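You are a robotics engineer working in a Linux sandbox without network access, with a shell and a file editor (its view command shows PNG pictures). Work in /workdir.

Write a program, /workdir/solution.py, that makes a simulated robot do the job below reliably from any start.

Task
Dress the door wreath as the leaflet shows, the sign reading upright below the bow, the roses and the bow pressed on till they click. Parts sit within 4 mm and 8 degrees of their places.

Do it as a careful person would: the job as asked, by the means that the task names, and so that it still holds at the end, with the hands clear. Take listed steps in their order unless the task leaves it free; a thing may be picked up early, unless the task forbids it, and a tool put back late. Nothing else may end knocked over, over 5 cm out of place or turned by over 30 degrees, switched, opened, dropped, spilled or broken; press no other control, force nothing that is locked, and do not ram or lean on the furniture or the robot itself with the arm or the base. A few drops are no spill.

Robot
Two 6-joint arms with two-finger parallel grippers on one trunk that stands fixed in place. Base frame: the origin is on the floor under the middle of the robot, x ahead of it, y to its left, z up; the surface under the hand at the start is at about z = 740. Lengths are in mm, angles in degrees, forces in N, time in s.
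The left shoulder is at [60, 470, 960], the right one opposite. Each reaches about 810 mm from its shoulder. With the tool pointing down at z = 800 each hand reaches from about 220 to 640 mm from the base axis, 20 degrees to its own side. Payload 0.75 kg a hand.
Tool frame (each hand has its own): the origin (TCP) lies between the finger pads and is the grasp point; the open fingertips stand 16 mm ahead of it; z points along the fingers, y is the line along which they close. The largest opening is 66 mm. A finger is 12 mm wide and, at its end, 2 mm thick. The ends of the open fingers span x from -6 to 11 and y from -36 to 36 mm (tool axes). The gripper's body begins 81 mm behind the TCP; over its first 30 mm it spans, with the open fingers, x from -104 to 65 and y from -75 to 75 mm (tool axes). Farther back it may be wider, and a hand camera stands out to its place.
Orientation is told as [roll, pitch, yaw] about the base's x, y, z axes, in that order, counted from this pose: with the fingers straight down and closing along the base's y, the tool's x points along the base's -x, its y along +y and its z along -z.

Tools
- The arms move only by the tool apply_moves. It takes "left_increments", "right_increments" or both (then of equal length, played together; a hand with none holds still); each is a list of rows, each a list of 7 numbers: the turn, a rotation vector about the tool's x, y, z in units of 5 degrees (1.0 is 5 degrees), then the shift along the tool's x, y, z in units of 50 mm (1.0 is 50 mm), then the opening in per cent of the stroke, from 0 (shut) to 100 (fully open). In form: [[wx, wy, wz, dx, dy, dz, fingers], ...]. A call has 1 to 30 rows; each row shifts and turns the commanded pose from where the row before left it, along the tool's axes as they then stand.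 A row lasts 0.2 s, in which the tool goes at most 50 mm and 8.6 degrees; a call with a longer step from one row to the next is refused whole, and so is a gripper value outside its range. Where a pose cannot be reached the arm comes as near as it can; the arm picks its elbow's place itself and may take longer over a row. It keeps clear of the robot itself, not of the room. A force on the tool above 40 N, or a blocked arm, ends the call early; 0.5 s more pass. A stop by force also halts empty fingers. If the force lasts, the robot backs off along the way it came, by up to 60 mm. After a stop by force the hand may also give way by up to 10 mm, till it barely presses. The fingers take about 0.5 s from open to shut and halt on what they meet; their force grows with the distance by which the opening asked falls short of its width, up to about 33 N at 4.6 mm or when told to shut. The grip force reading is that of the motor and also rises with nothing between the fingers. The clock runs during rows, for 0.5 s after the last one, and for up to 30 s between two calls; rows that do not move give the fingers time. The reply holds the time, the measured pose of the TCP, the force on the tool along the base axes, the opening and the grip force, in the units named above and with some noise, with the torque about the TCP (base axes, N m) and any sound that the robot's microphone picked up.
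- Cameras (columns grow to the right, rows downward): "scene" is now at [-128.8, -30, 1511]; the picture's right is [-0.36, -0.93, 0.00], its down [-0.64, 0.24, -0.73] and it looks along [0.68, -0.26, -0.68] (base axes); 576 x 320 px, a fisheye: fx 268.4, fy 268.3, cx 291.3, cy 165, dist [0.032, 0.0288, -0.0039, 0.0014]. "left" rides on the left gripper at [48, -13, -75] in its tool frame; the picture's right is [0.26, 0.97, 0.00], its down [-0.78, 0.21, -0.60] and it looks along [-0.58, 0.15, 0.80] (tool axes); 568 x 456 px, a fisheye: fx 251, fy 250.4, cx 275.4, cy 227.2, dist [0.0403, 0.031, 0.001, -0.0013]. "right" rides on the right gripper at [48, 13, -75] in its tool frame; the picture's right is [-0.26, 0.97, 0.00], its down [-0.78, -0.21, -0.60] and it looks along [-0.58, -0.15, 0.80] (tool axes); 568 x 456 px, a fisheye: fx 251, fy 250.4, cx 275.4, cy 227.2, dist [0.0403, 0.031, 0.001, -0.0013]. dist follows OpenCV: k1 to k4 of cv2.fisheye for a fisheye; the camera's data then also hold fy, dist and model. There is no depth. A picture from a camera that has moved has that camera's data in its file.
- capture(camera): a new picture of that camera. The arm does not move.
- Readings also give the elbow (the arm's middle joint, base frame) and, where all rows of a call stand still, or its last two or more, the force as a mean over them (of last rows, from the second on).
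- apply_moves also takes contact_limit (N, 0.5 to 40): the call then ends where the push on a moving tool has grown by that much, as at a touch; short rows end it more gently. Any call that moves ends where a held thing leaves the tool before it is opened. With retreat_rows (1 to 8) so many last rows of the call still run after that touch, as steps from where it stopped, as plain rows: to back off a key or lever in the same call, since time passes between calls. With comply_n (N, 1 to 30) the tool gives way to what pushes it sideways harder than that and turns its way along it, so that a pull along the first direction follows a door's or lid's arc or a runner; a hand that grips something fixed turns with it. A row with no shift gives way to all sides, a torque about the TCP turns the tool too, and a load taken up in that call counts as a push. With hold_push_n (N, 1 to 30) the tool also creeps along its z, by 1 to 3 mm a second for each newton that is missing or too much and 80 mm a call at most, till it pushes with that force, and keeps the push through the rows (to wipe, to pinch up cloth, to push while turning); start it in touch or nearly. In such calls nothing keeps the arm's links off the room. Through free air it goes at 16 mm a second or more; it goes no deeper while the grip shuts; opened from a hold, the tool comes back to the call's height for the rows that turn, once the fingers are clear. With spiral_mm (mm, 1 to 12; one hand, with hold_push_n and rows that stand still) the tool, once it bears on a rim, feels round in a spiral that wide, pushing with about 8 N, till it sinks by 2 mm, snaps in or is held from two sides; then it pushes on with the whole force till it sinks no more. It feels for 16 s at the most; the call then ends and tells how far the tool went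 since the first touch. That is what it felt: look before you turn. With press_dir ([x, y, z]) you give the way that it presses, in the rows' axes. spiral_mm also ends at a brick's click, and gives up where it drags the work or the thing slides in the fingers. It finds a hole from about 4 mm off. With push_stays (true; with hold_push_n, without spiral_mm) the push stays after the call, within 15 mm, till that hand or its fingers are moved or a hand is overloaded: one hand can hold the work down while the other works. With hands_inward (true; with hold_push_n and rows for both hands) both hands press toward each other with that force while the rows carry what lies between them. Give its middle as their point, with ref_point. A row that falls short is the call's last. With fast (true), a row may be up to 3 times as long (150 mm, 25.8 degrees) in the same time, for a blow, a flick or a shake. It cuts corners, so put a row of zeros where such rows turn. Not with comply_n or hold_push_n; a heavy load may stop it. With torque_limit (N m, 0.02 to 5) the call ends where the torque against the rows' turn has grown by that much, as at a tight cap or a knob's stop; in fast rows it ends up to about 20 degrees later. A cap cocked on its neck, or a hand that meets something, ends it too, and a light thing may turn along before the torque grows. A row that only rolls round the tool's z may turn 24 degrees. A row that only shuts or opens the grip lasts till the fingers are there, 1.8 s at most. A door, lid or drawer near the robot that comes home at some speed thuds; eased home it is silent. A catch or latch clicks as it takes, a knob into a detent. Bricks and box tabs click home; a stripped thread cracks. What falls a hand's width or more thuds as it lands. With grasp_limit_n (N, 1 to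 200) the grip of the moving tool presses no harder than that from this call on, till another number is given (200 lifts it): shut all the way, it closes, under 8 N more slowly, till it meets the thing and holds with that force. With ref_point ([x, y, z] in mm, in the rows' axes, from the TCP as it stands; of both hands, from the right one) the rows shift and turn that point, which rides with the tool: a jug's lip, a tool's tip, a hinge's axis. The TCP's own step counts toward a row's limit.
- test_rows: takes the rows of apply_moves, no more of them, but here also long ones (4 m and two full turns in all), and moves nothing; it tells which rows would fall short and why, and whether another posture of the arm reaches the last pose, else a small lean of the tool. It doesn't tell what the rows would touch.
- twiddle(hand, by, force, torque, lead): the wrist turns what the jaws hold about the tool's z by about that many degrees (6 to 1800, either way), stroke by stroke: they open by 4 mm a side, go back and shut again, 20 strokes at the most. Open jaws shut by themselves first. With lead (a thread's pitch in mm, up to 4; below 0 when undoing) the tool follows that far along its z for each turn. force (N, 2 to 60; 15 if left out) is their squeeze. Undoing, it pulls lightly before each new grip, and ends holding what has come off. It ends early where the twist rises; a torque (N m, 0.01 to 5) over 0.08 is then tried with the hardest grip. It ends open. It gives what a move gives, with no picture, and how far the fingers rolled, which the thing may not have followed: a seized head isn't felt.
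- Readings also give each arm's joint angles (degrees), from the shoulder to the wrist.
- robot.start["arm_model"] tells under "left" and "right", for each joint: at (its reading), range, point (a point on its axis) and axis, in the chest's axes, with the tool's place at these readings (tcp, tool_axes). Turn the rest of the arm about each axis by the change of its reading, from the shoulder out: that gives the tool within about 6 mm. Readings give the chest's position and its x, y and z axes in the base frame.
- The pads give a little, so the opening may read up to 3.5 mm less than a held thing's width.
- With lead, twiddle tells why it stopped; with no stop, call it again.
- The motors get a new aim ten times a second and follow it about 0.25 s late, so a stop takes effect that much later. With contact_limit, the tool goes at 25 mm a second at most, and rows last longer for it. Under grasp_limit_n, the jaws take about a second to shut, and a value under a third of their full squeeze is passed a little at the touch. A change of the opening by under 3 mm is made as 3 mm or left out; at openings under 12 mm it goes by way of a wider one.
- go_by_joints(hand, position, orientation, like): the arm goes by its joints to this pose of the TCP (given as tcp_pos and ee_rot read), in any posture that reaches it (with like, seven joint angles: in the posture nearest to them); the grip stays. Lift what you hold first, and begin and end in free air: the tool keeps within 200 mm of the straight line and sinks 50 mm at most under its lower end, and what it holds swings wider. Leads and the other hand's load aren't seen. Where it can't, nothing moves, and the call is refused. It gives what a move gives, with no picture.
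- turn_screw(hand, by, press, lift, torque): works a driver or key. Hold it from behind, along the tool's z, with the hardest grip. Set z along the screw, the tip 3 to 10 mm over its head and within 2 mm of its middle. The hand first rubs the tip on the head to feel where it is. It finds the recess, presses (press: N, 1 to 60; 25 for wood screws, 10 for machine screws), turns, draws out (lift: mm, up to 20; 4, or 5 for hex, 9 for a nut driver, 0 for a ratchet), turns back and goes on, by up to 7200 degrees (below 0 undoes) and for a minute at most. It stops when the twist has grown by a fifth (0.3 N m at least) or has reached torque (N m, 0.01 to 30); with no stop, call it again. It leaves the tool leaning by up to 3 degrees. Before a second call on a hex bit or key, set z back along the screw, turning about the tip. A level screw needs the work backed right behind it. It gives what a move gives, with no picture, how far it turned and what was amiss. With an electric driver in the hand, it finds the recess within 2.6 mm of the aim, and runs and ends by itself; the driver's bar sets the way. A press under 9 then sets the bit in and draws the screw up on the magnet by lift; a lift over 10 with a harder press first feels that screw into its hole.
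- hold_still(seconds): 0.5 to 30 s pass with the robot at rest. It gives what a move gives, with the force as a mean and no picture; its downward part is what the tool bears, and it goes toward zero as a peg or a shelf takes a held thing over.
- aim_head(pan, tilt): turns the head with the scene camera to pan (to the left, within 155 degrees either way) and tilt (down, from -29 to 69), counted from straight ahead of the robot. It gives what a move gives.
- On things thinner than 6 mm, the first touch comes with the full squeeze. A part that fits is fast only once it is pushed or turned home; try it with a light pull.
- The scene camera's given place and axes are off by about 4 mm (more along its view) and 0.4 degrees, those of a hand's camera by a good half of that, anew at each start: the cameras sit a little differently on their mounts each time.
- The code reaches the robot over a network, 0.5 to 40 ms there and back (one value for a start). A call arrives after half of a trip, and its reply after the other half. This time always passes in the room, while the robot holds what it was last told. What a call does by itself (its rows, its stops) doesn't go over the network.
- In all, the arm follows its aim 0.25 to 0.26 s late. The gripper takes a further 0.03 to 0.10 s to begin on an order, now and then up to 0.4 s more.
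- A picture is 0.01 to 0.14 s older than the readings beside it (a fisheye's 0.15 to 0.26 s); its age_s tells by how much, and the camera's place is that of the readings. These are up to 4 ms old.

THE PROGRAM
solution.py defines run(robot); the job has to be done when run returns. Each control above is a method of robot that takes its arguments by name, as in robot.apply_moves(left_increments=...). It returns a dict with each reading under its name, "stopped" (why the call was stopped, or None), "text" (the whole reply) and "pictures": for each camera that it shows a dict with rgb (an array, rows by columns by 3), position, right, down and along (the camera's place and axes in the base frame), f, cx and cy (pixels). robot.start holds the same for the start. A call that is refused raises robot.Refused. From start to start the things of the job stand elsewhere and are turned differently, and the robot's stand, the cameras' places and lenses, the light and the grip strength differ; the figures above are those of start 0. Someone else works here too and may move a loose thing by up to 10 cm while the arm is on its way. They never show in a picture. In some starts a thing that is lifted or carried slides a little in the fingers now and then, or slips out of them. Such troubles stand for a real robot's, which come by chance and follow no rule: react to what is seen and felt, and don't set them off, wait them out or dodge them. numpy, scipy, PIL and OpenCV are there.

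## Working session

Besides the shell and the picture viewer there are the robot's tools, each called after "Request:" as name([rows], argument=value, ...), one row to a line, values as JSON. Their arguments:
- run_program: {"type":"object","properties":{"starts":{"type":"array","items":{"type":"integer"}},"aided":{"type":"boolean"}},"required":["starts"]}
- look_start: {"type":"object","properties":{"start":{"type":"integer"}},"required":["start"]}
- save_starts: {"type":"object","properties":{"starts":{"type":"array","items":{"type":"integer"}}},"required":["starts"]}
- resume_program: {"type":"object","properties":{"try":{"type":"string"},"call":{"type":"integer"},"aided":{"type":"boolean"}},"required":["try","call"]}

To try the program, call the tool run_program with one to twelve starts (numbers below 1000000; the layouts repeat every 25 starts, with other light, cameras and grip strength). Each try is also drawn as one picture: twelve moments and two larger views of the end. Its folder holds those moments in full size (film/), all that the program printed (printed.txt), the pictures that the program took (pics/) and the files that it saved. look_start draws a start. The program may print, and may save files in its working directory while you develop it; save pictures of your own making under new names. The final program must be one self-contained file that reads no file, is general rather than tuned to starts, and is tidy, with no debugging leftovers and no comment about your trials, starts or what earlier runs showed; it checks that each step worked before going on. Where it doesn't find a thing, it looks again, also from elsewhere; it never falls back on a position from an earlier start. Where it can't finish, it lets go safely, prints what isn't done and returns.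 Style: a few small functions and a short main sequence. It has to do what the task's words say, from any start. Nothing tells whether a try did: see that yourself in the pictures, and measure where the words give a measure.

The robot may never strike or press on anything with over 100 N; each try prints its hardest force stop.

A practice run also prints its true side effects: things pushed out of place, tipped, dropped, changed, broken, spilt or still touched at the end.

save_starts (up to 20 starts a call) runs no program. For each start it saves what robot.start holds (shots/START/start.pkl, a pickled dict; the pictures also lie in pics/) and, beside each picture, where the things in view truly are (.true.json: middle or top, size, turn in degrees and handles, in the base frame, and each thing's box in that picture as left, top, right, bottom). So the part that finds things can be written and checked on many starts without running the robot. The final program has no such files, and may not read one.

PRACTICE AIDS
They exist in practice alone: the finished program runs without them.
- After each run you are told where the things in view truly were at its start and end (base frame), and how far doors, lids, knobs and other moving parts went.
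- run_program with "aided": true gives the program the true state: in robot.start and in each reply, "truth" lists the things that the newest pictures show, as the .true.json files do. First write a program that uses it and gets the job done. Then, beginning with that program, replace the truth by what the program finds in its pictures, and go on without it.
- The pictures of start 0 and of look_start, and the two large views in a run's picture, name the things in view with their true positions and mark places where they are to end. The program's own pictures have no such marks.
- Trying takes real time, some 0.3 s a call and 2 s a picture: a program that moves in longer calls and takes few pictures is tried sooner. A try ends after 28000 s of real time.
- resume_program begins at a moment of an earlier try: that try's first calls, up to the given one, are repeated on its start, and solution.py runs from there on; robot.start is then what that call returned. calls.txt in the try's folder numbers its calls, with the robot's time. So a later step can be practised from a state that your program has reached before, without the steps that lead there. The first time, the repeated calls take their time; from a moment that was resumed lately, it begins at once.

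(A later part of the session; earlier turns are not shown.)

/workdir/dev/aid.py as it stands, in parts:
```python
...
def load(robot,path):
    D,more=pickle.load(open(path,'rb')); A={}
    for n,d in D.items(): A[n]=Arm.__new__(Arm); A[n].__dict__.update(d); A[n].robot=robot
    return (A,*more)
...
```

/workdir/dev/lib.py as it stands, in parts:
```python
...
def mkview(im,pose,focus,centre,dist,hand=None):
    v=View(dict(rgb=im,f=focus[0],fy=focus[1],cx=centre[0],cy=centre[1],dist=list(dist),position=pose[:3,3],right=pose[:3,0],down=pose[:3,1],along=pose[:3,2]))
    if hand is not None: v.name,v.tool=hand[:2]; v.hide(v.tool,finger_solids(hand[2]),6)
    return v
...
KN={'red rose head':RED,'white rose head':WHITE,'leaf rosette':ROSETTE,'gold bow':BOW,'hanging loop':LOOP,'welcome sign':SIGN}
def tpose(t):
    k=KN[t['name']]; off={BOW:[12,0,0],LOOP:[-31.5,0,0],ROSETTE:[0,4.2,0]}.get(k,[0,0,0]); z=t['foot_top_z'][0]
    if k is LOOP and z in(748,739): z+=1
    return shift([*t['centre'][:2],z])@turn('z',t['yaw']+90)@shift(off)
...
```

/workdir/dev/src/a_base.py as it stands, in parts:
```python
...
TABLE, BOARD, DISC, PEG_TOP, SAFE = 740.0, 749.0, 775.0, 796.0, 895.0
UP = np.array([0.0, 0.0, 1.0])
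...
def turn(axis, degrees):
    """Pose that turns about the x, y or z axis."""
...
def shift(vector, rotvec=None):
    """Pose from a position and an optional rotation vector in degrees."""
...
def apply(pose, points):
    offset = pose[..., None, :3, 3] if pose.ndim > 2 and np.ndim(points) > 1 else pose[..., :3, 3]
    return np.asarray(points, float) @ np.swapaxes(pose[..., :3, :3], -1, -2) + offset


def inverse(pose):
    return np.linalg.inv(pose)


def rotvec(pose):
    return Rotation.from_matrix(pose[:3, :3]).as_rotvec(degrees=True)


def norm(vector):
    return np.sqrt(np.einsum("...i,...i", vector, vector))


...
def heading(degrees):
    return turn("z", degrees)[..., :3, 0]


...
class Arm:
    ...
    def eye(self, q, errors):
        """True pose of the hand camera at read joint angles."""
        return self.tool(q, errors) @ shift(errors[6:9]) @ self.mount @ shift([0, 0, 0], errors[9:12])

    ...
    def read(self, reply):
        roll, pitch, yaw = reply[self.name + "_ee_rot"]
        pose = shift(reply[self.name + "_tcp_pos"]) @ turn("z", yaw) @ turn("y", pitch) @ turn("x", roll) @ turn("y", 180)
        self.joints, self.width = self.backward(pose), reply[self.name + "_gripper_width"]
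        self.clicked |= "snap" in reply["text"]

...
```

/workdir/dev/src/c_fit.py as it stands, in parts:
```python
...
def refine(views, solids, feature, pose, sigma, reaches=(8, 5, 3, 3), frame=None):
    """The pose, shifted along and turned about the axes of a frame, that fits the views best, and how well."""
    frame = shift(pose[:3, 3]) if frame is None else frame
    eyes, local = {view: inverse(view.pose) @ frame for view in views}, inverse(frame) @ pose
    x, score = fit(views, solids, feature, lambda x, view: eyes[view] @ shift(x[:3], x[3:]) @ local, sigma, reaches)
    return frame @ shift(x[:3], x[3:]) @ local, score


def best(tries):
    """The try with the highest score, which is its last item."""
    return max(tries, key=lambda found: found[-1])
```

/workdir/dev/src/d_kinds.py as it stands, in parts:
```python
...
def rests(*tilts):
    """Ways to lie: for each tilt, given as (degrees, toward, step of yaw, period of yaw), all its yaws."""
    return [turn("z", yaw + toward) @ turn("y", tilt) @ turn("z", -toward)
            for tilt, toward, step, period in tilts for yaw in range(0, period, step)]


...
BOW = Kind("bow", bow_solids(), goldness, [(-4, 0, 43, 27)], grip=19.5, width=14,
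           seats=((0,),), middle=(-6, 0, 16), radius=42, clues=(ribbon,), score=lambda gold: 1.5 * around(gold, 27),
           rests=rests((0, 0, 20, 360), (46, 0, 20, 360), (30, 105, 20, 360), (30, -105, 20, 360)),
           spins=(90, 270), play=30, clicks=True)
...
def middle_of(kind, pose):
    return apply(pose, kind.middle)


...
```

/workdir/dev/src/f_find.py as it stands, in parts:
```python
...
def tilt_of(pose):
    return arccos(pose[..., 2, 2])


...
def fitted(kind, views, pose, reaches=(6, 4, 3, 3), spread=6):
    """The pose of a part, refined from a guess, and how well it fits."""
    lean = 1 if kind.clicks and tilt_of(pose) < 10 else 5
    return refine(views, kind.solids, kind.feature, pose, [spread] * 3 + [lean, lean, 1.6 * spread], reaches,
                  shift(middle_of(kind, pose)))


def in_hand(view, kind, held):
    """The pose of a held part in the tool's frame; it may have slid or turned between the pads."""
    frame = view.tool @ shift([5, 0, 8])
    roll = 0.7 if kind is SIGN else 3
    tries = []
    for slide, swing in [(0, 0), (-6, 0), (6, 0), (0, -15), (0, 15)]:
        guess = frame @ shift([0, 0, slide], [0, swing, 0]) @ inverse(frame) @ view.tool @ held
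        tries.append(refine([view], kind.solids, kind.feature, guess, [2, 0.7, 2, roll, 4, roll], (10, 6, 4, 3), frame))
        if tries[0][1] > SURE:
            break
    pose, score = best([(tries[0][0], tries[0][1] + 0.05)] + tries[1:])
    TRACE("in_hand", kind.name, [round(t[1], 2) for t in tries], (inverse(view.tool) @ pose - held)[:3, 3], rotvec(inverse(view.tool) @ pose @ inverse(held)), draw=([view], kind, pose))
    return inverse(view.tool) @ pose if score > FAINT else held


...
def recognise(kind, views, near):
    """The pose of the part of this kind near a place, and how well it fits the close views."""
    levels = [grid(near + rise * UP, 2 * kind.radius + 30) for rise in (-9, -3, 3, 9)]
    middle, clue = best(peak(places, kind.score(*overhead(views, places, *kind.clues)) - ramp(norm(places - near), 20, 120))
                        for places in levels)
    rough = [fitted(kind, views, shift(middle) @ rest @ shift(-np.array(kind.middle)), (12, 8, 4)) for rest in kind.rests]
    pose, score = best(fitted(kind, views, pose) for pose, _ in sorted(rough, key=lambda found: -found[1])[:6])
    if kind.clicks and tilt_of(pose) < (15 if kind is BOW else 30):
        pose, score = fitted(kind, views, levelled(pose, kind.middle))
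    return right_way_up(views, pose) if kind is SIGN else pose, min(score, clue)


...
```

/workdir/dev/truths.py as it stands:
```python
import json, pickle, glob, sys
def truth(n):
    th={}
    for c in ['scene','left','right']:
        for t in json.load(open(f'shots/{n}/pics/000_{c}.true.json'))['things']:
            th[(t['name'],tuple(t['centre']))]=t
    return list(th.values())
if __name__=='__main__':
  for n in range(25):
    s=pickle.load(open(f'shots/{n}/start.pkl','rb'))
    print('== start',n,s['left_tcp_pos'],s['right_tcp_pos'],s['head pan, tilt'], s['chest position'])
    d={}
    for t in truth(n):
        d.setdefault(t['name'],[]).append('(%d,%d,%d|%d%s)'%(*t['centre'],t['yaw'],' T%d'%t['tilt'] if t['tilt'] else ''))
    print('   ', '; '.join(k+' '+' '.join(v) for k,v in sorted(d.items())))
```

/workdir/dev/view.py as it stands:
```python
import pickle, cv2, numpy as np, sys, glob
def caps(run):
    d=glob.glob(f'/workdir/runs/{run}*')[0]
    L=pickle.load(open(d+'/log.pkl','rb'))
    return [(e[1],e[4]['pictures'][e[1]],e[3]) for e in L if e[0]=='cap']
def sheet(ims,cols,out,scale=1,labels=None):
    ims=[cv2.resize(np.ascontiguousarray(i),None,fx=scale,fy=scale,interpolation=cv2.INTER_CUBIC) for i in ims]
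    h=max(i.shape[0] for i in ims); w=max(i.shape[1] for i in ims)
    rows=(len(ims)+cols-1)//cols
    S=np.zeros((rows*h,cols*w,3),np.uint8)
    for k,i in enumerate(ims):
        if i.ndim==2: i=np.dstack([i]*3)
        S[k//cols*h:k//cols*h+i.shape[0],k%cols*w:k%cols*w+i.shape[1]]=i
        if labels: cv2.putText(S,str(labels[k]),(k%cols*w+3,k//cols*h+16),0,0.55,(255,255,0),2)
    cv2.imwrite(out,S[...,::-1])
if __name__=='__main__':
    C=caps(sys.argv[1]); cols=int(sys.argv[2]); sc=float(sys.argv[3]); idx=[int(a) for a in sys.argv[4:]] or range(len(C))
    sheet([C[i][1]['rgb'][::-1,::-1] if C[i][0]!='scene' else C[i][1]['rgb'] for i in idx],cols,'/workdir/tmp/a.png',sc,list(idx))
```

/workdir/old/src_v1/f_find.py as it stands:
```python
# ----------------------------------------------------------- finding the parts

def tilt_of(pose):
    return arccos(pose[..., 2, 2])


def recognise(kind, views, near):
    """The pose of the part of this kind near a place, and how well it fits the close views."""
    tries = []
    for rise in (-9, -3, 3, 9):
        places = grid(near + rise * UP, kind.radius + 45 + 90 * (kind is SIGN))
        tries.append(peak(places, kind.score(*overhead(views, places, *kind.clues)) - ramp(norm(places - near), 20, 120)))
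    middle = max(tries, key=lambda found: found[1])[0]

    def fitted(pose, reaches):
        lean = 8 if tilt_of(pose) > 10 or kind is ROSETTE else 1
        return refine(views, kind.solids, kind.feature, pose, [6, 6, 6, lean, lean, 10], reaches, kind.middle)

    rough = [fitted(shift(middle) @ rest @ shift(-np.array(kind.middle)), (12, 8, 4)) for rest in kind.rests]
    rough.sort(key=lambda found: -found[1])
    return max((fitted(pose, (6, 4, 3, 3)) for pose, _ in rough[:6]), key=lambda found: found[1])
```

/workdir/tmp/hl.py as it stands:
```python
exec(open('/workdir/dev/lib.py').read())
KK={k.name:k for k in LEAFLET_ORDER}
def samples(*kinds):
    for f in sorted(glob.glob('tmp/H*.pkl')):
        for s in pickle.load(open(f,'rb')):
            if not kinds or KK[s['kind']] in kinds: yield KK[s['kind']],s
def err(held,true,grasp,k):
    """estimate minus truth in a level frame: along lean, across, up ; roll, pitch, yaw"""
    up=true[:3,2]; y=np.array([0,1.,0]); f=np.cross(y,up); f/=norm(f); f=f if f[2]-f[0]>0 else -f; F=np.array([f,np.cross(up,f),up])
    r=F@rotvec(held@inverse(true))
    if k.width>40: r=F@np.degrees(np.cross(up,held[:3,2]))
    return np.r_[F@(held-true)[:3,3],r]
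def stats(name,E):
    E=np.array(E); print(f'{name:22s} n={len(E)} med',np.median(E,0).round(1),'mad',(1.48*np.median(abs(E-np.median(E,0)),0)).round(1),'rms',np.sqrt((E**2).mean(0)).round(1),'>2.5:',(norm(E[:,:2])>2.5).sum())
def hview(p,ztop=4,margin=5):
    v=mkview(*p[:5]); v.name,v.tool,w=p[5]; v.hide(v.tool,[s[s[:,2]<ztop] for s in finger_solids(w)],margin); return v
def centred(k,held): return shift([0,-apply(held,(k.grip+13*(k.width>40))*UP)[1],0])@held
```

View /workdir/tmp/a.png

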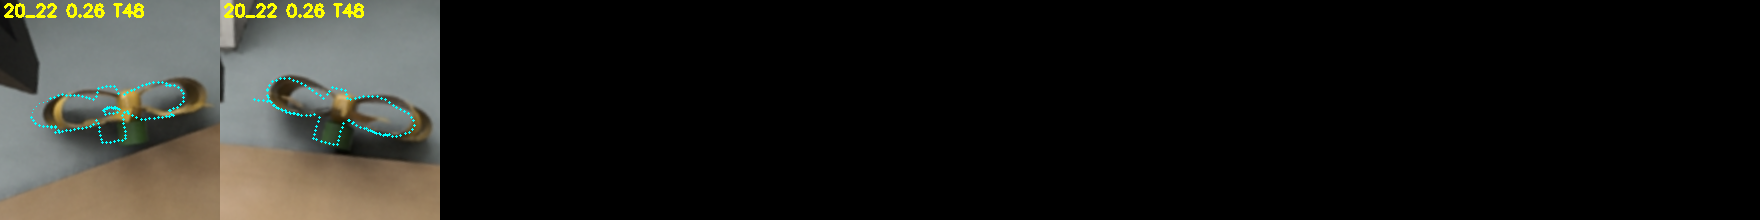

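```bash
cd /workdir; cp -r dev/src old/src_023; python3 - <<'EOF'
s=open('dev/src/f_find.py').read()
s=s.replace('''    pose, score = best(fitted(kind, views, pose) for pose, _ in sorted(rough, key=lambda found: -found[1])[:6])
''','''    nudges = 7 * np.r_[np.eye(3), -np.eye(3), np.zeros((1, 3))]
    pose, score = best(fitted(kind, views, shift(nudge) @ pose, (8, 5, 3, 3))
                       for pose, _ in sorted(rough, key=lambda found: -found[1])[:4] for nudge in nudges)
''')
open('dev/src/f_find.py','w').write(s)
EOF
(python3 tmp/f3.py bow,han,lea > tmp/o1 & python3 tmp/f3.py red,whi,sig > tmp/o2; wait); cat tmp/o1 tmp/o2
```

```text
21_1 bow  33 32 [ 4.2  2.9 29.5] 3 0.48
20_22 bow  48 49 [-6.6  6.4 14.9] -3 0.31
20_24 bow  48 45 [ 0.4 11.6 13.1] -1 0.45
bow 36 err med/max 4.7 10.0 score min/10%/med [0.31 0.49 0.53] time 2.3
hanging loop 30 err med/max 2.2 10.7 score min/10%/med [0.45 0.49 0.52] time 0.7
20_16 leaf rosette  0 1 [-0.6 -0.4 -3.7] -1 0.35
20_24 leaf rosette  16 17 [-3.   0.3 12.1] 1 0.53
23_16 leaf rosette BAD 0 0 [  1.  -14.8  -2.7] -2 0.35
leaf rosette 27 err med/max 2.5 15.1 score min/10%/med [0.35 0.47 0.52] time 0.6
21_2 red rose  56 54 [ 0.2 17.  25.8] 0 0.56
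21_5 red rose  54 49 [-1.1 16.2 24.6] 0 0.6
21_6 red rose  54 57 [-0.4 18.  27.5] 0 0.57
21_11 red rose  52 52 [18.   0.4 26.3] 0 0.62
20_13 red rose  53 52 [ 3.3 16.2 26.2] 0 0.58
20_22 red rose  59 58 [-0.  18.4 31.2] 0 0.55
23_13 red rose  53 53 [-3.7 20.  26.3] 0 0.59
red rose 47 err med/max 2.3 8.7 score min/10%/med [0.55 0.59 0.66] time 0.7
20_16 white rose BAD 0 65 [15.  22.5 16.4] 0 0.38
20_22 white rose  61 57 [17.  -7.2 24.8] 0 0.49
20_24 white rose BAD 0 68 [20.  20.9 15.7] 0 0.45
white rose 73 err med/max 3.1 32.9 score min/10%/med [0.38 0.45 0.51] time 0.7
20_24 sign BAD 0 4 [ 0.6 -0.5  0.7] 0 0.7
sign 16 err med/max 1.8 3.4 score min/10%/med [0.42 0.65 0.71] time 1.7
```

```bash
cd /workdir; python3 tmp/f3.py whi
```

```text
20_16 white rose BAD 0 65 [14.9 22.4 16.7] 0 0.38
20_22 white rose  61 57 [16.9 -7.2 24.9] 0 0.49
20_24 white rose BAD 0 68 [20.3 20.7 15.6] 0 0.44
white rose 73 err med/max 3.1 33.0 score min/10%/med [0.38 0.45 0.51] time 0.8
```

View /workdir/tmp/a.png

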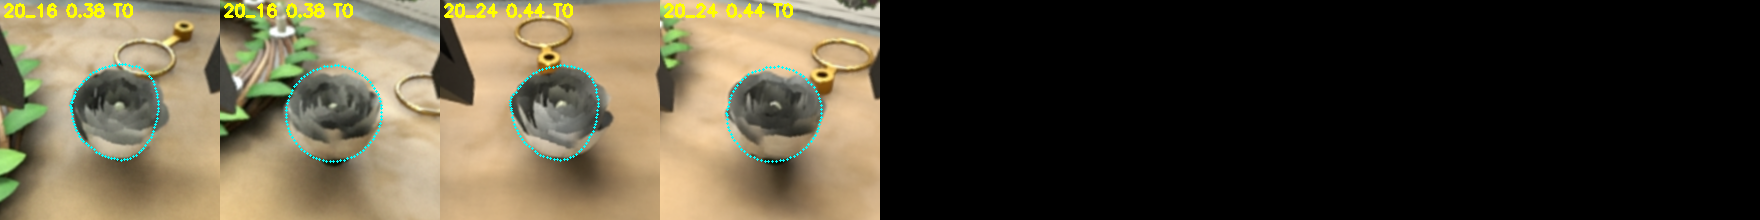

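```bash
cd /workdir; cat > tmp/f4.py <<'EOF'
exec(open('/workdir/dev/lib.py').read())
rng=np.random.default_rng(0)
for nm in sys.argv[1].split(','):
  for n,t,V in pickle.load(open(f'tmp/C_{nm}.pkl','rb')):
    k=KN[t['name']]; V=[mkview(*p) for p in V]; r=[]; R=k.rests
    P=tpose(t); near=apply(P,k.middle) if t['tilt']<5 else np.array(t['centre'],float); near=near+rng.normal(0,7,3); near[2]=BOARD+k.middle[2]-2
    for rs in(R[:1],R[1:]):
        k.rests=rs; Q,s=recognise(k,V,near); r.append((round(float(s),2),round(tilt_of(Q)),round(apply(Q,np.concatenate(k.solids))[:,2].min())))
    k.rests=R
    if t['tilt']>5 or r[1][1]>10 and r[1][0]>r[0][0]-.07: print(n,nm,t['tilt'],t['foot_top_z'],r)
EOF
(python3 tmp/f4.py red > tmp/o1 & python3 tmp/f4.py whi > tmp/o2; wait); cat tmp/o1 tmp/o2
```

```text
21_2 red 56 [720.0, 799.0] [(0.38, 0, 733), (0.56, 54, 739)]
21_5 red 54 [720.0, 798.0] [(0.41, 0, 736), (0.6, 49, 740)]
21_6 red 54 [720.0, 799.0] [(0.36, 0, 735), (0.57, 57, 740)]
21_11 red 52 [719.0, 798.0] [(0.55, 0, 732), (0.62, 52, 739)]
20_13 red 53 [720.0, 798.0] [(0.37, 0, 733), (0.58, 52, 741)]
20_22 red 59 [721.0, 800.0] [(0.33, 0, 737), (0.55, 58, 744)]
23_13 red 53 [720.0, 798.0] [(0.42, 0, 733), (0.59, 53, 740)]
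21_0 whi 0 [749.0, 790.0] [(0.54, 0, 749), (0.5, 55, 756)]
21_0 whi 0 [749.0, 790.0] [(0.47, 0, 750), (0.42, 69, 757)]
21_0 whi 0 [740.0, 781.0] [(0.41, 0, 741), (0.4, 57, 747)]
21_1 whi 0 [749.0, 790.0] [(0.55, 0, 751), (0.51, 51, 757)]
21_2 whi 0 [749.0, 790.0] [(0.53, 0, 750), (0.5, 45, 752)]
21_2 whi 0 [749.0, 790.0] [(0.54, 0, 749), (0.51, 53, 755)]
21_2 whi 0 [740.0, 781.0] [(0.43, 0, 739), (0.41, 64, 747)]
21_3 whi 0 [740.0, 781.0] [(0.49, 1, 740), (0.46, 61, 746)]
21_3 whi 0 [749.0, 790.0] [(0.51, 0, 749), (0.48, 59, 757)]
21_3 whi 0 [749.0, 790.0] [(0.55, 0, 748), (0.51, 45, 751)]
21_4 whi 0 [749.0, 790.0] [(0.5, 0, 749), (0.46, 51, 754)]
21_4 whi 0 [749.0, 790.0] [(0.54, 0, 750), (0.49, 54, 756)]
21_5 whi 0 [749.0, 790.0] [(0.53, 0, 751), (0.5, 47, 754)]
21_5 whi 0 [749.0, 790.0] [(0.55, 0, 749), (0.5, 53, 756)]
21_5 whi 0 [740.0, 781.0] [(0.49, 0, 743), (0.46, 54, 750)]
21_6 whi 0 [740.0, 781.0] [(0.52, 0, 741), (0.48, 58, 748)]
21_6 whi 0 [749.0, 790.0] [(0.51, 0, 749), (0.46, 61, 756)]
21_6 whi 0 [740.0, 781.0] [(0.45, 0, 741), (0.42, 50, 746)]
21_7 whi 0 [749.0, 790.0] [(0.57, 0, 751), (0.54, 46, 755)]
21_7 whi 0 [749.0, 790.0] [(0.48, 0, 750), (0.45, 51, 756)]
21_7 whi 0 [749.0, 790.0] [(0.54, 0, 750), (0.51, 46, 754)]
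21_8 whi 0 [749.0, 790.0] [(0.52, 0, 750), (0.48, 50, 754)]
21_8 whi 0 [749.0, 790.0] [(0.56, 0, 749), (0.51, 70, 756)]
21_8 whi 0 [749.0, 790.0] [(0.58, 0, 750), (0.52, 58, 756)]
21_9 whi 0 [749.0, 790.0] [(0.51, 0, 748), (0.46, 69, 755)]
21_9 whi 0 [749.0, 790.0] [(0.51, 0, 748), (0.46, 55, 753)]
21_9 whi 0 [740.0, 781.0] [(0.45, 0, 739), (0.41, 60, 746)]
21_10 whi 0 [749.0, 790.0] [(0.54, 0, 749), (0.51, 52, 756)]
21_10 whi 0 [740.0, 781.0] [(0.48, 0, 739), (0.44, 56, 746)]
21_11 whi 0 [749.0, 790.0] [(0.56, 0, 749), (0.52, 62, 756)]
21_11 whi 0 [749.0, 790.0] [(0.57, 0, 750), (0.53, 58, 756)]
21_11 whi 0 [749.0, 790.0] [(0.57, 0, 750), (0.52, 54, 757)]
20_13 whi 0 [749.0, 790.0] [(0.44, 0, 750), (0.38, 55, 755)]
20_13 whi 0 [749.0, 790.0] [(0.48, 0, 750), (0.42, 69, 756)]
20_16 whi 0 [749.0, 790.0] [(0.43, 0, 749), (0.38, 65, 756)]
20_22 whi 61 [723.0, 793.0] [(0.39, 0, 736), (0.49, 57, 742)]
20_22 whi 0 [740.0, 781.0] [(0.46, 1, 743), (0.42, 60, 750)]
20_24 whi 0 [749.0, 790.0] [(0.45, 0, 750), (0.4, 66, 755)]
20_24 whi 0 [749.0, 790.0] [(0.49, 1, 748), (0.44, 68, 754)]
20_24 whi 0 [749.0, 790.0] [(0.46, 0, 748), (0.4, 48, 750)]
23_0 whi 0 [749.0, 790.0] [(0.47, 0, 750), (0.42, 68, 757)]
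23_0 whi 0 [740.0, 781.0] [(0.41, 0, 741), (0.39, 58, 747)]
23_0 whi 0 [749.0, 790.0] [(0.52, 0, 749), (0.46, 62, 757)]
23_0 whi 0 [749.0, 790.0] [(0.49, 0, 749), (0.44, 57, 758)]
23_3 whi 0 [749.0, 790.0] [(0.54, 0, 748), (0.49, 51, 753)]
23_3 whi 0 [740.0, 781.0] [(0.5, 0, 740), (0.46, 63, 746)]
23_3 whi 0 [749.0, 790.0] [(0.54, 1, 748), (0.49, 56, 755)]
23_3 whi 0 [749.0, 790.0] [(0.51, 0, 749), (0.48, 51, 754)]
23_5 whi 0 [749.0, 790.0] [(0.57, 0, 749), (0.52, 57, 757)]
23_5 whi 0 [749.0, 790.0] [(0.55, 0, 749), (0.51, 45, 754)]
23_5 whi 0 [749.0, 790.0] [(0.53, 0, 751), (0.49, 46, 755)]
23_5 whi 0 [740.0, 781.0] [(0.49, 0, 741), (0.45, 50, 747)]
23_8 whi 0 [749.0, 790.0] [(0.56, 0, 749), (0.5, 69, 757)]
23_8 whi 0 [749.0, 790.0] [(0.5, 0, 750), (0.48, 55, 756)]
23_8 whi 0 [749.0, 790.0] [(0.5, 0, 750), (0.47, 48, 754)]
23_8 whi 0 [749.0, 790.0] [(0.57, 0, 750), (0.53, 53, 757)]
23_13 whi 0 [749.0, 790.0] [(0.53, 0, 749), (0.48, 57, 755)]
23_13 whi 0 [749.0, 790.0] [(0.51, 0, 750), (0.47, 47, 755)]
23_13 whi 0 [749.0, 790.0] [(0.55, 0, 749), (0.5, 54, 756)]
23_16 whi 0 [749.0, 790.0] [(0.59, 0, 749), (0.53, 66, 756)]
23_16 whi 0 [749.0, 790.0] [(0.55, 0, 748), (0.52, 46, 751)]
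23_16 whi 0 [749.0, 790.0] [(0.56, 0, 749), (0.51, 47, 753)]
23_16 whi 0 [749.0, 790.0] [(0.55, 0, 748), (0.53, 48, 753)]
23_21 whi 0 [749.0, 790.0] [(0.49, 0, 750), (0.47, 50, 756)]
23_21 whi 0 [749.0, 790.0] [(0.53, 0, 749), (0.49, 52, 755)]
23_21 whi 0 [749.0, 790.0] [(0.45, 0, 750), (0.41, 55, 759)]
23_21 whi 0 [740.0, 781.0] [(0.45, 0, 741), (0.42, 47, 746)]
```

```bash
cd /workdir; python3 - <<'EOF'
import re
def sub(f,a,b,n=1):
    s=open('dev/src/'+f).read(); assert a in s,(f,a); open('dev/src/'+f,'w').write(s.replace(a,b) if n==0 else s.replace(a,b,n))
sub('d_kinds.py','''    """Ways to lie: for each tilt, given as (degrees, toward, step of yaw, period of yaw), all its yaws."""
    return [turn("z", yaw + toward) @ turn("y", tilt) @ turn("z", -toward)
            for tilt, toward, step, period in tilts for yaw in range(0, period, step)]''','''    """Ways to lie: for each tilt, given as (degrees, toward, step of yaw, period of yaw), a stack of all its yaws."""
    return [turn("z", np.arange(0, period, step) + toward) @ turn("y", tilt) @ turn("z", -toward) for tilt, toward, step, period in tilts]''')
sub('f_find.py','''    rough = [fitted(kind, views, shift(middle) @ rest @ shift(-np.array(kind.middle)), (12, 8, 4)) for rest in kind.rests]
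    nudges = 7 * np.r_[np.eye(3), -np.eye(3), np.zeros((1, 3))]
    pose, score = best(fitted(kind, views, shift(nudge) @ pose, (8, 5, 3, 3))
                       for pose, _ in sorted(rough, key=lambda found: -found[1])[:4] for nudge in nudges)
''','''    tries = []
    for rests in kind.rests:
        rough = [fitted(kind, views, pose, (12, 8, 4)) for pose in shift(middle) @ rests @ shift(-np.array(kind.middle))]
        tries += [fitted(kind, views, shift(nudge) @ pose, (8, 5, 3, 3)) for pose, _ in sorted(rough, key=lambda found: -found[1])[:3]
                  for nudge in 7 * np.r_[np.eye(3), -np.eye(3), [[0, 0, 0]]]]
    pose, score = best((pose, score - 0.03 * (tilt_of(pose) > 25)) for pose, score in tries)
''')
sub('f_find.py','''    for rests in kind.rests:
        rough = [fitted(kind, views, pose, (12, 8, 4)) for pose in shift(middle) @ rests @''','''    for attitudes in kind.rests:
        rough = [fitted(kind, views, pose, (12, 8, 4)) for pose in shift(middle) @ attitudes @''')
EOF
(python3 tmp/f3.py bow,han,lea > tmp/o1 & python3 tmp/f3.py red,whi,sig > tmp/o2; wait); cat tmp/o1 tmp/o2 | grep -v "red rose  5"
```

```text
21_1 bow  33 32 [ 4.2  2.9 29.5] 3 0.45
20_22 bow  48 49 [-6.6  6.4 14.9] -3 0.28
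20_24 bow  48 45 [ 0.4 11.6 13.1] -1 0.42
bow 36 err med/max 4.7 10.0 score min/10%/med [0.28 0.49 0.53] time 4.0
hanging loop 30 err med/max 2.2 10.7 score min/10%/med [0.45 0.49 0.52] time 0.7
20_16 leaf rosette  0 1 [-0.5 -0.4 -3.7] -1 0.35
20_24 leaf rosette  16 17 [-3.   0.3 12.1] 1 0.53
23_16 leaf rosette BAD 0 0 [  1.  -14.8  -2.7] -2 0.35
leaf rosette 27 err med/max 2.5 15.1 score min/10%/med [0.35 0.47 0.52] time 0.5
red rose 47 err med/max 2.3 8.7 score min/10%/med [0.52 0.56 0.66] time 0.9
20_22 white rose  61 57 [17.  -7.2 24.8] 0 0.46
white rose 73 err med/max 3.1 8.9 score min/10%/med [0.41 0.45 0.51] time 0.9
20_24 sign BAD 0 4 [ 0.6 -0.5  0.7] 0 0.7
sign 16 err med/max 1.8 3.3 score min/10%/med [0.42 0.65 0.71] time 2.2
```

```bash
cd /workdir; cat > tmp/sub.py <<'EOF'
def sub(f,a,b,n=1):
    s=open('/workdir/dev/src/'+f).read(); assert a in s,(f,a); open('/workdir/dev/src/'+f,'w').write(s.replace(a,b) if n==0 else s.replace(a,b,n))
def between(f,a,b,new):
    s=open('/workdir/dev/src/'+f).read(); i=s.index(a); j=s.index(b,i) if b else len(s); open('/workdir/dev/src/'+f,'w').write(s[:i]+new+s[j:])
EOF
cat > tmp/h9.py <<'EOF'
exec(open('/workdir/tmp/hl.py').read())
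G=pickle.load(open('tmp/G.pkl','rb')); E={}; D={}
def tv(p):
    v=hview(p); v.pose=inverse(v.tool)@v.pose; return v
def fit_held(V,k,held,spread):
    up=held[:3,2]; along=np.cross([0,1,0],up); along/=norm(along); frame=shift(apply(held,(k.grip+13*(k.width>40))*UP)); frame[:3,:3]=np.c_[along,np.cross(up,along),up]
    sigma=np.array([1.5*spread,1,spread,{BOW:6}.get(k,3),1.2*spread,{BOW:1.5}.get(k,3)])/np.sqrt(len(V))
    return refine(V,k.solids,k.feature,held,sigma,(8,5,3,3),frame)
rng=np.random.default_rng(1)
for s in G:
    k=KK[s['kind']]; V=[tv(p) for p,_ in s['hand']]; C=[mkview(*p) for p,_ in s['close']]; P=[mkview(*p) for p,_ in s['pre']]
    def add(name,h): E.setdefault((k.name,name),[]).append(err(h,s['rel'],s['grasp'],k))
    p1,_=fitted(k,C,s['pose']); p=refine(P[1:],k.solids,k.feature,p1,[2,2,1,1,1,2],(12,8,5,3),shift(middle_of(k,p1)))[0]
    h0=inverse(s['closed'])@p
    if k is BOW: h0=shift(apply(h0,k.grip*UP))@shift([0,0,0],rotvec(s['held0']))@shift(-k.grip*UP)
    h0=centred(k,h0); W=[V[1],V[2],V[5]]
    for nm,h in(('none',h0),('slide4',shift(4*heading(rng.uniform(0,360))[[0,2,1]])@h0),('pitch12',shift([5,0,8],[0,rng.choice([-12,12]),0])@shift([-5,0,-8])@h0)):
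        t,_=fit_held(W,k,h,1); add(nm+' tight',t); st=fit_held(V[-1:],k,t,.05)[1]
        w,sw=best(fit_held(V[-1:],k,shift([5,0,8+dz],[0,a,0])@shift([-5,0,-8])@h,3) for dz,a in[(0,0),(-5,0),(5,0),(0,-12),(0,12)]); add(nm+' wide',w)
        D.setdefault((k.name,nm),[]).append(sw-st)
for k in sorted(E): stats(k[0][:5]+' '+k[1],E[k])
for k in sorted(D): print(k,np.percentile(D[k],[0,25,50,75,90,100]).round(2))
EOF
python3 tmp/h9.py | sed 's/mad.*rms/rms/'
```

```text
bow none tight         n=7 med [-1.  -0.9  1.4 -2.   0.1  0.4] rms [1.3 1.6 1.4 2.3 0.7 1.9] >2.5: 2
bow none wide          n=7 med [-1.2 -1.3  2.1 -3.  -0.5  0.3] rms [2.  2.2 2.  3.6 3.2 2. ] >2.5: 4
bow pitch12 tight      n=7 med [  4.4  -1.3   1.3  -4.6 -11.3  -0.6] rms [ 5.7  2.1  1.8  5.9 11.9  2.1] >2.5: 7
bow pitch12 wide       n=7 med [-2.  -1.1  1.8 -1.3 -0.5  0.3] rms [1.9 1.9 1.8 3.1 1.7 2. ] >2.5: 3
bow slide4 tight       n=7 med [-2.3 -0.7  1.6 -2.  -0.3  0.1] rms [2.7 2.  2.3 4.3 1.1 1.9] >2.5: 5
bow slide4 wide        n=7 med [-2.7 -1.3  1.9 -1.   0.   0.4] rms [3.2 1.9 1.9 3.5 2.3 2.4] >2.5: 6
hangi none tight       n=9 med [-0.3  0.2 -0.6  0.5  0.  -0.5] rms [0.8 0.5 1.1 1.2 1.2 5.2] >2.5: 0
hangi none wide        n=9 med [-0.4  0.7 -0.5  0.7 -1.  -0.6] rms [2.  0.7 2.2 1.1 6.7 4.4] >2.5: 3
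hangi pitch12 tight    n=9 med [-0.8  0.2 -1.   0.3 10.3  0. ] rms [ 1.5  1.   1.5  1.3 10.7  6.2] >2.5: 1
hangi pitch12 wide     n=9 med [-0.9  0.7 -0.2  0.7  0.3 -0. ] rms [2.3 0.8 1.9 0.7 9.4 4.6] >2.5: 2
hangi slide4 tight     n=9 med [-0.3  0.1 -1.1  0.3  0.  -1.7] rms [2.1 0.5 1.9 1.6 0.9 5. ] >2.5: 2
hangi slide4 wide      n=9 med [-1.5  0.5 -1.4  1.1 -1.  -1.9] rms [3.3 0.6 2.  1.9 4.2 4.4] >2.5: 3
red r none tight       n=21 med [ 0.3 -0.2  0.1 -0.3  0.3  0. ] rms [1.6 1.  0.9 1.4 1.  0. ] >2.5: 2
red r none wide        n=21 med [-1.9  0.   1.3  0.   1.2  0. ] rms [5.5 1.5 2.  2.3 6.6 0. ] >2.5: 18
red r pitch12 tight    n=21 med [-1.9  0.3 -0.   0.2 10.8  0. ] rms [ 6.5  1.7  1.2  2.8 11.8  0. ] >2.5: 19
red r pitch12 wide     n=21 med [-1.8  0.3  1.  -0.   1.4 -0. ] rms [4.1 1.3 1.5 2.1 5.5 0. ] >2.5: 14
red r slide4 tight     n=21 med [-0.4 -0.   1.  -0.6  0.3  0. ] rms [3.  1.5 1.7 2.3 1.1 0. ] >2.5: 11
red r slide4 wide      n=21 med [ 1.  -0.   0.5 -0.2 -2.8  0. ] rms [5.8 1.3 1.5 2.2 8.1 0. ] >2.5: 16
white none tight       n=27 med [-0.6  0.1 -0.3  0.1  0.7  0. ] rms [1.  0.4 0.7 0.9 1.  0. ] >2.5: 0
white none wide        n=27 med [-2.   0.7  0.3  0.7  0.5  0. ] rms [5.5 1.  2.7 1.4 7.2 0. ] >2.5: 21
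white pitch12 tight    n=27 med [ 2.8  0.3  0.4  0.4 -9.9 -0. ] rms [ 5.   0.7  1.6  1.  11.7  0. ] >2.5: 25
white pitch12 wide     n=27 med [-0.8  0.4  0.3  0.7  0.4  0. ] rms [ 7.4  0.8  2.8  1.2 12.5  0. ] >2.5: 20
white slide4 tight     n=27 med [ 1.4  0.3 -1.2  0.1  0.3 -0. ] rms [3.  0.9 2.6 1.1 0.9 0. ] >2.5: 17
white slide4 wide      n=27 med [-3.2  0.5  1.7  0.5  0.4 -0. ] rms [6.2 1.  3.2 1.5 7.  0. ] >2.5: 24
('bow', 'none') [-0.01 -0.    0.01  0.02  0.02  0.03]
('bow', 'pitch12') [0.05 0.07 0.08 0.19 0.2  0.2 ]
('bow', 'slide4') [-0.01  0.01  0.03  0.04  0.05  0.06]
('hanging loop', 'none') [-0.14 -0.01  0.    0.03  0.03  0.03]
('hanging loop', 'pitch12') [0.   0.02 0.03 0.07 0.07 0.09]
('hanging loop', 'slide4') [-0.01  0.    0.01  0.03  0.03  0.04]
('red rose', 'none') [-0.01  0.04  0.06  0.1   0.16  0.3 ]
('red rose', 'pitch12') [0.01 0.1  0.13 0.19 0.22 0.25]
('red rose', 'slide4') [-0.01  0.02  0.09  0.13  0.26  0.31]
('white rose', 'none') [-0.01  0.01  0.03  0.07  0.1   0.14]
('white rose', 'pitch12') [-0.    0.02  0.06  0.08  0.11  0.21]
('white rose', 'slide4') [-0.06  0.04  0.06  0.1   0.1   0.14]
```

```bash
cd /workdir; cat > tmp/h10.py <<'EOF'
exec(open('/workdir/tmp/h9.py').read().split('def fit_held')[0])
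def squeezed(kind, held, grasp):
    pinch = apply(held, (kind.grip+13*(kind.width>40))*UP); along = held[:3,:3] @ np.cross(UP, grasp[:3,1]); flat=along*[1,0,1]
    return shift(pinch*[1,0,1]) @ shift([0,0,0], np.degrees(np.cross(along, flat/norm(flat)))) @ shift(-pinch) @ held
def fit_held(V,k,held,sigma):
    up=held[:3,2]; along=np.cross([0,1,0],up); along/=norm(along); frame=shift(apply(held,(k.grip+13*(k.width>40))*UP)); frame[:3,:3]=np.c_[along,np.cross(up,along),up]
    return refine(V,k.solids,k.feature,held,np.array(sigma)/np.sqrt(len(V)),(8,5,3,3),frame)
for s in G:
    k=KK[s['kind']]; V=[tv(p) for p,_ in s['hand']]; C=[mkview(*p) for p,_ in s['close']]; P=[mkview(*p) for p,_ in s['pre']]
    def add(name,h): E.setdefault((k.name,name),[]).append(err(h,s['rel'],s['grasp'],k))
    p1,_=fitted(k,C,s['pose']); p=refine(P[1:],k.solids,k.feature,p1,[2,2,1,1,1,2],(12,8,5,3),shift(middle_of(k,p1)))[0]
    h0=squeezed(k,inverse(s['closed'])@p,s['grasp']); W=[V[1],V[2],V[5]]; add('prior',h0)
    for sg in([1.5,1,1,3,1.2,3],[1,.7,.7,3,.7,2],[1,.5,.5,1.5,.7,1],[2,1,.5,4,.5,2]): add(str(sg),fit_held(W,k,h0,sg)[0])
    if k is BOW: print(s['n'],s['i'],E[k.name,'prior'][-1].round(1),E[k.name,str([1,.7,.7,3,.7,2])][-1].round(1))
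for k in sorted(E): stats(k[0][:5]+' '+k[1].replace(' ',''),E[k])
EOF
python3 tmp/h10.py | sed 's/mad.*rms/rms/'
```

```text
0 2 [-1.3  0.2  1.5  0.7 -0.2 -4.5] [-1.9 -1.   1.9 -0.8 -0.1 -1.5]
13 2 [-0.8 -0.7  0.5 -3.4 -3.4  1.4] [ 0.5 -0.7  1.6 -3.  -2.8  1.8]
13 6 [-0.4  0.2 -0.1  0.5  0.2 -0.2] [-0.6 -0.3  0.3 -0.3  0.5  0.2]
16 2 [-1.1 -0.6  1.4 -0.4 -0.8  0.7] [-1.4 -1.1  1.5 -2.1 -0.6  0.5]
21 6 [-1.9 -1.3  0.9  1.2 -0.  -2.1] [-1.  -2.4  1.4 -1.2  0.3 -1.7]
5 6 [ 0.1  1.3  1.4  5.  -0.2 -0.2] [-0.3 -0.1  1.2  2.2  0.   0.8]
5 11 [-0.5 -0.6  0.5  0.1 -0.4  0.2] [-0.7 -0.3  0.5  1.1 -0.6  1.4]
bow [1,0.5,0.5,1.5,0.7,1] n=7 med [-0.6 -0.8  1.2 -0.5  0.2  0.7] rms [1.1 1.  1.2 1.7 1.1 1.7] >2.5: 0
bow [1,0.7,0.7,3,0.7,2] n=7 med [-0.7 -0.7  1.4 -0.8 -0.1  0.5] rms [1.1 1.1 1.3 1.8 1.1 1.3] >2.5: 1
bow [1.5,1,1,3,1.2,3]  n=7 med [-0.9 -0.7  1.3 -0.3 -0.1  0.7] rms [1.2 1.1 1.3 1.8 1.  1.2] >2.5: 1
bow [2,1,0.5,4,0.5,2]  n=7 med [-0.6 -0.9  1.1 -0.9 -0.1  0.6] rms [1.2 1.3 1.2 1.8 1.2 1.4] >2.5: 1
bow prior              n=7 med [-0.8 -0.6  0.9  0.5 -0.2 -0.2] rms [1.  0.8 1.  2.4 1.3 2. ] >2.5: 0
hangi [1,0.5,0.5,1.5,0.7,1] n=9 med [-0.2  0.4 -0.9  0.6  0.6 -0.9] rms [0.7 0.7 1.2 1.5 1.  5.9] >2.5: 0
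hangi [1,0.7,0.7,3,0.7,2] n=9 med [-0.3  0.3 -0.7  0.5  0.5 -0.5] rms [0.8 0.5 1.2 1.4 1.1 5.3] >2.5: 0
hangi [1.5,1,1,3,1.2,3] n=9 med [-0.4  0.2 -0.6  0.5  0.1 -0.4] rms [0.8 0.5 1.1 1.2 1.3 5.3] >2.5: 0
hangi [2,1,0.5,4,0.5,2] n=9 med [ 0.4  0.1 -1.2  0.7  0.6 -0.8] rms [0.7 0.6 1.4 1.6 1.1 5.3] >2.5: 0
hangi prior            n=9 med [-0.9  0.8 -1.4  0.8  0.6 -1.8] rms [1.6 0.8 1.6 1.1 1.2 6.9] >2.5: 1
red r [1,0.5,0.5,1.5,0.7,1] n=21 med [ 0.6 -0.3 -0.  -0.7  0.3  0. ] rms [1.6 1.4 1.  2.4 1.1 0. ] >2.5: 3
red r [1,0.7,0.7,3,0.7,2] n=21 med [ 0.5 -0.2 -0.  -0.6  0.3  0. ] rms [1.6 1.  1.  1.5 1.1 0. ] >2.5: 1
red r [1.5,1,1,3,1.2,3] n=21 med [ 0.2 -0.2  0.1 -0.3  0.3 -0. ] rms [1.6 1.  0.9 1.4 1.  0. ] >2.5: 2
red r [2,1,0.5,4,0.5,2] n=21 med [ 0.4 -0.2  0.  -0.2  0.3  0. ] rms [1.7 0.9 1.  1.2 1.  0. ] >2.5: 2
red r prior            n=21 med [ 0.7 -0.3 -0.2 -0.5  0.3 -0. ] rms [1.7 1.5 1.1 2.6 1.1 0. ] >2.5: 5
white [1,0.5,0.5,1.5,0.7,1] n=27 med [-0.5  0.  -0.1  0.2  0.5 -0. ] rms [0.9 0.5 0.7 0.9 1.  0. ] >2.5: 0
white [1,0.7,0.7,3,0.7,2] n=27 med [-0.5  0.1 -0.3 -0.1  0.5 -0. ] rms [0.9 0.4 0.7 1.  1.  0. ] >2.5: 0
white [1.5,1,1,3,1.2,3] n=27 med [-0.6  0.1 -0.3  0.1  0.7  0. ] rms [1.  0.4 0.7 0.9 1.  0. ] >2.5: 0
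white [2,1,0.5,4,0.5,2] n=27 med [-0.7  0.1  0.  -0.   0.4  0. ] rms [1.  0.5 0.7 1.  1.  0. ] >2.5: 0
white prior            n=27 med [-0.1  0.3  0.1  0.3  0.3 -0. ] rms [1.3 0.7 0.7 1.  1.  0. ] >2.5: 1
```

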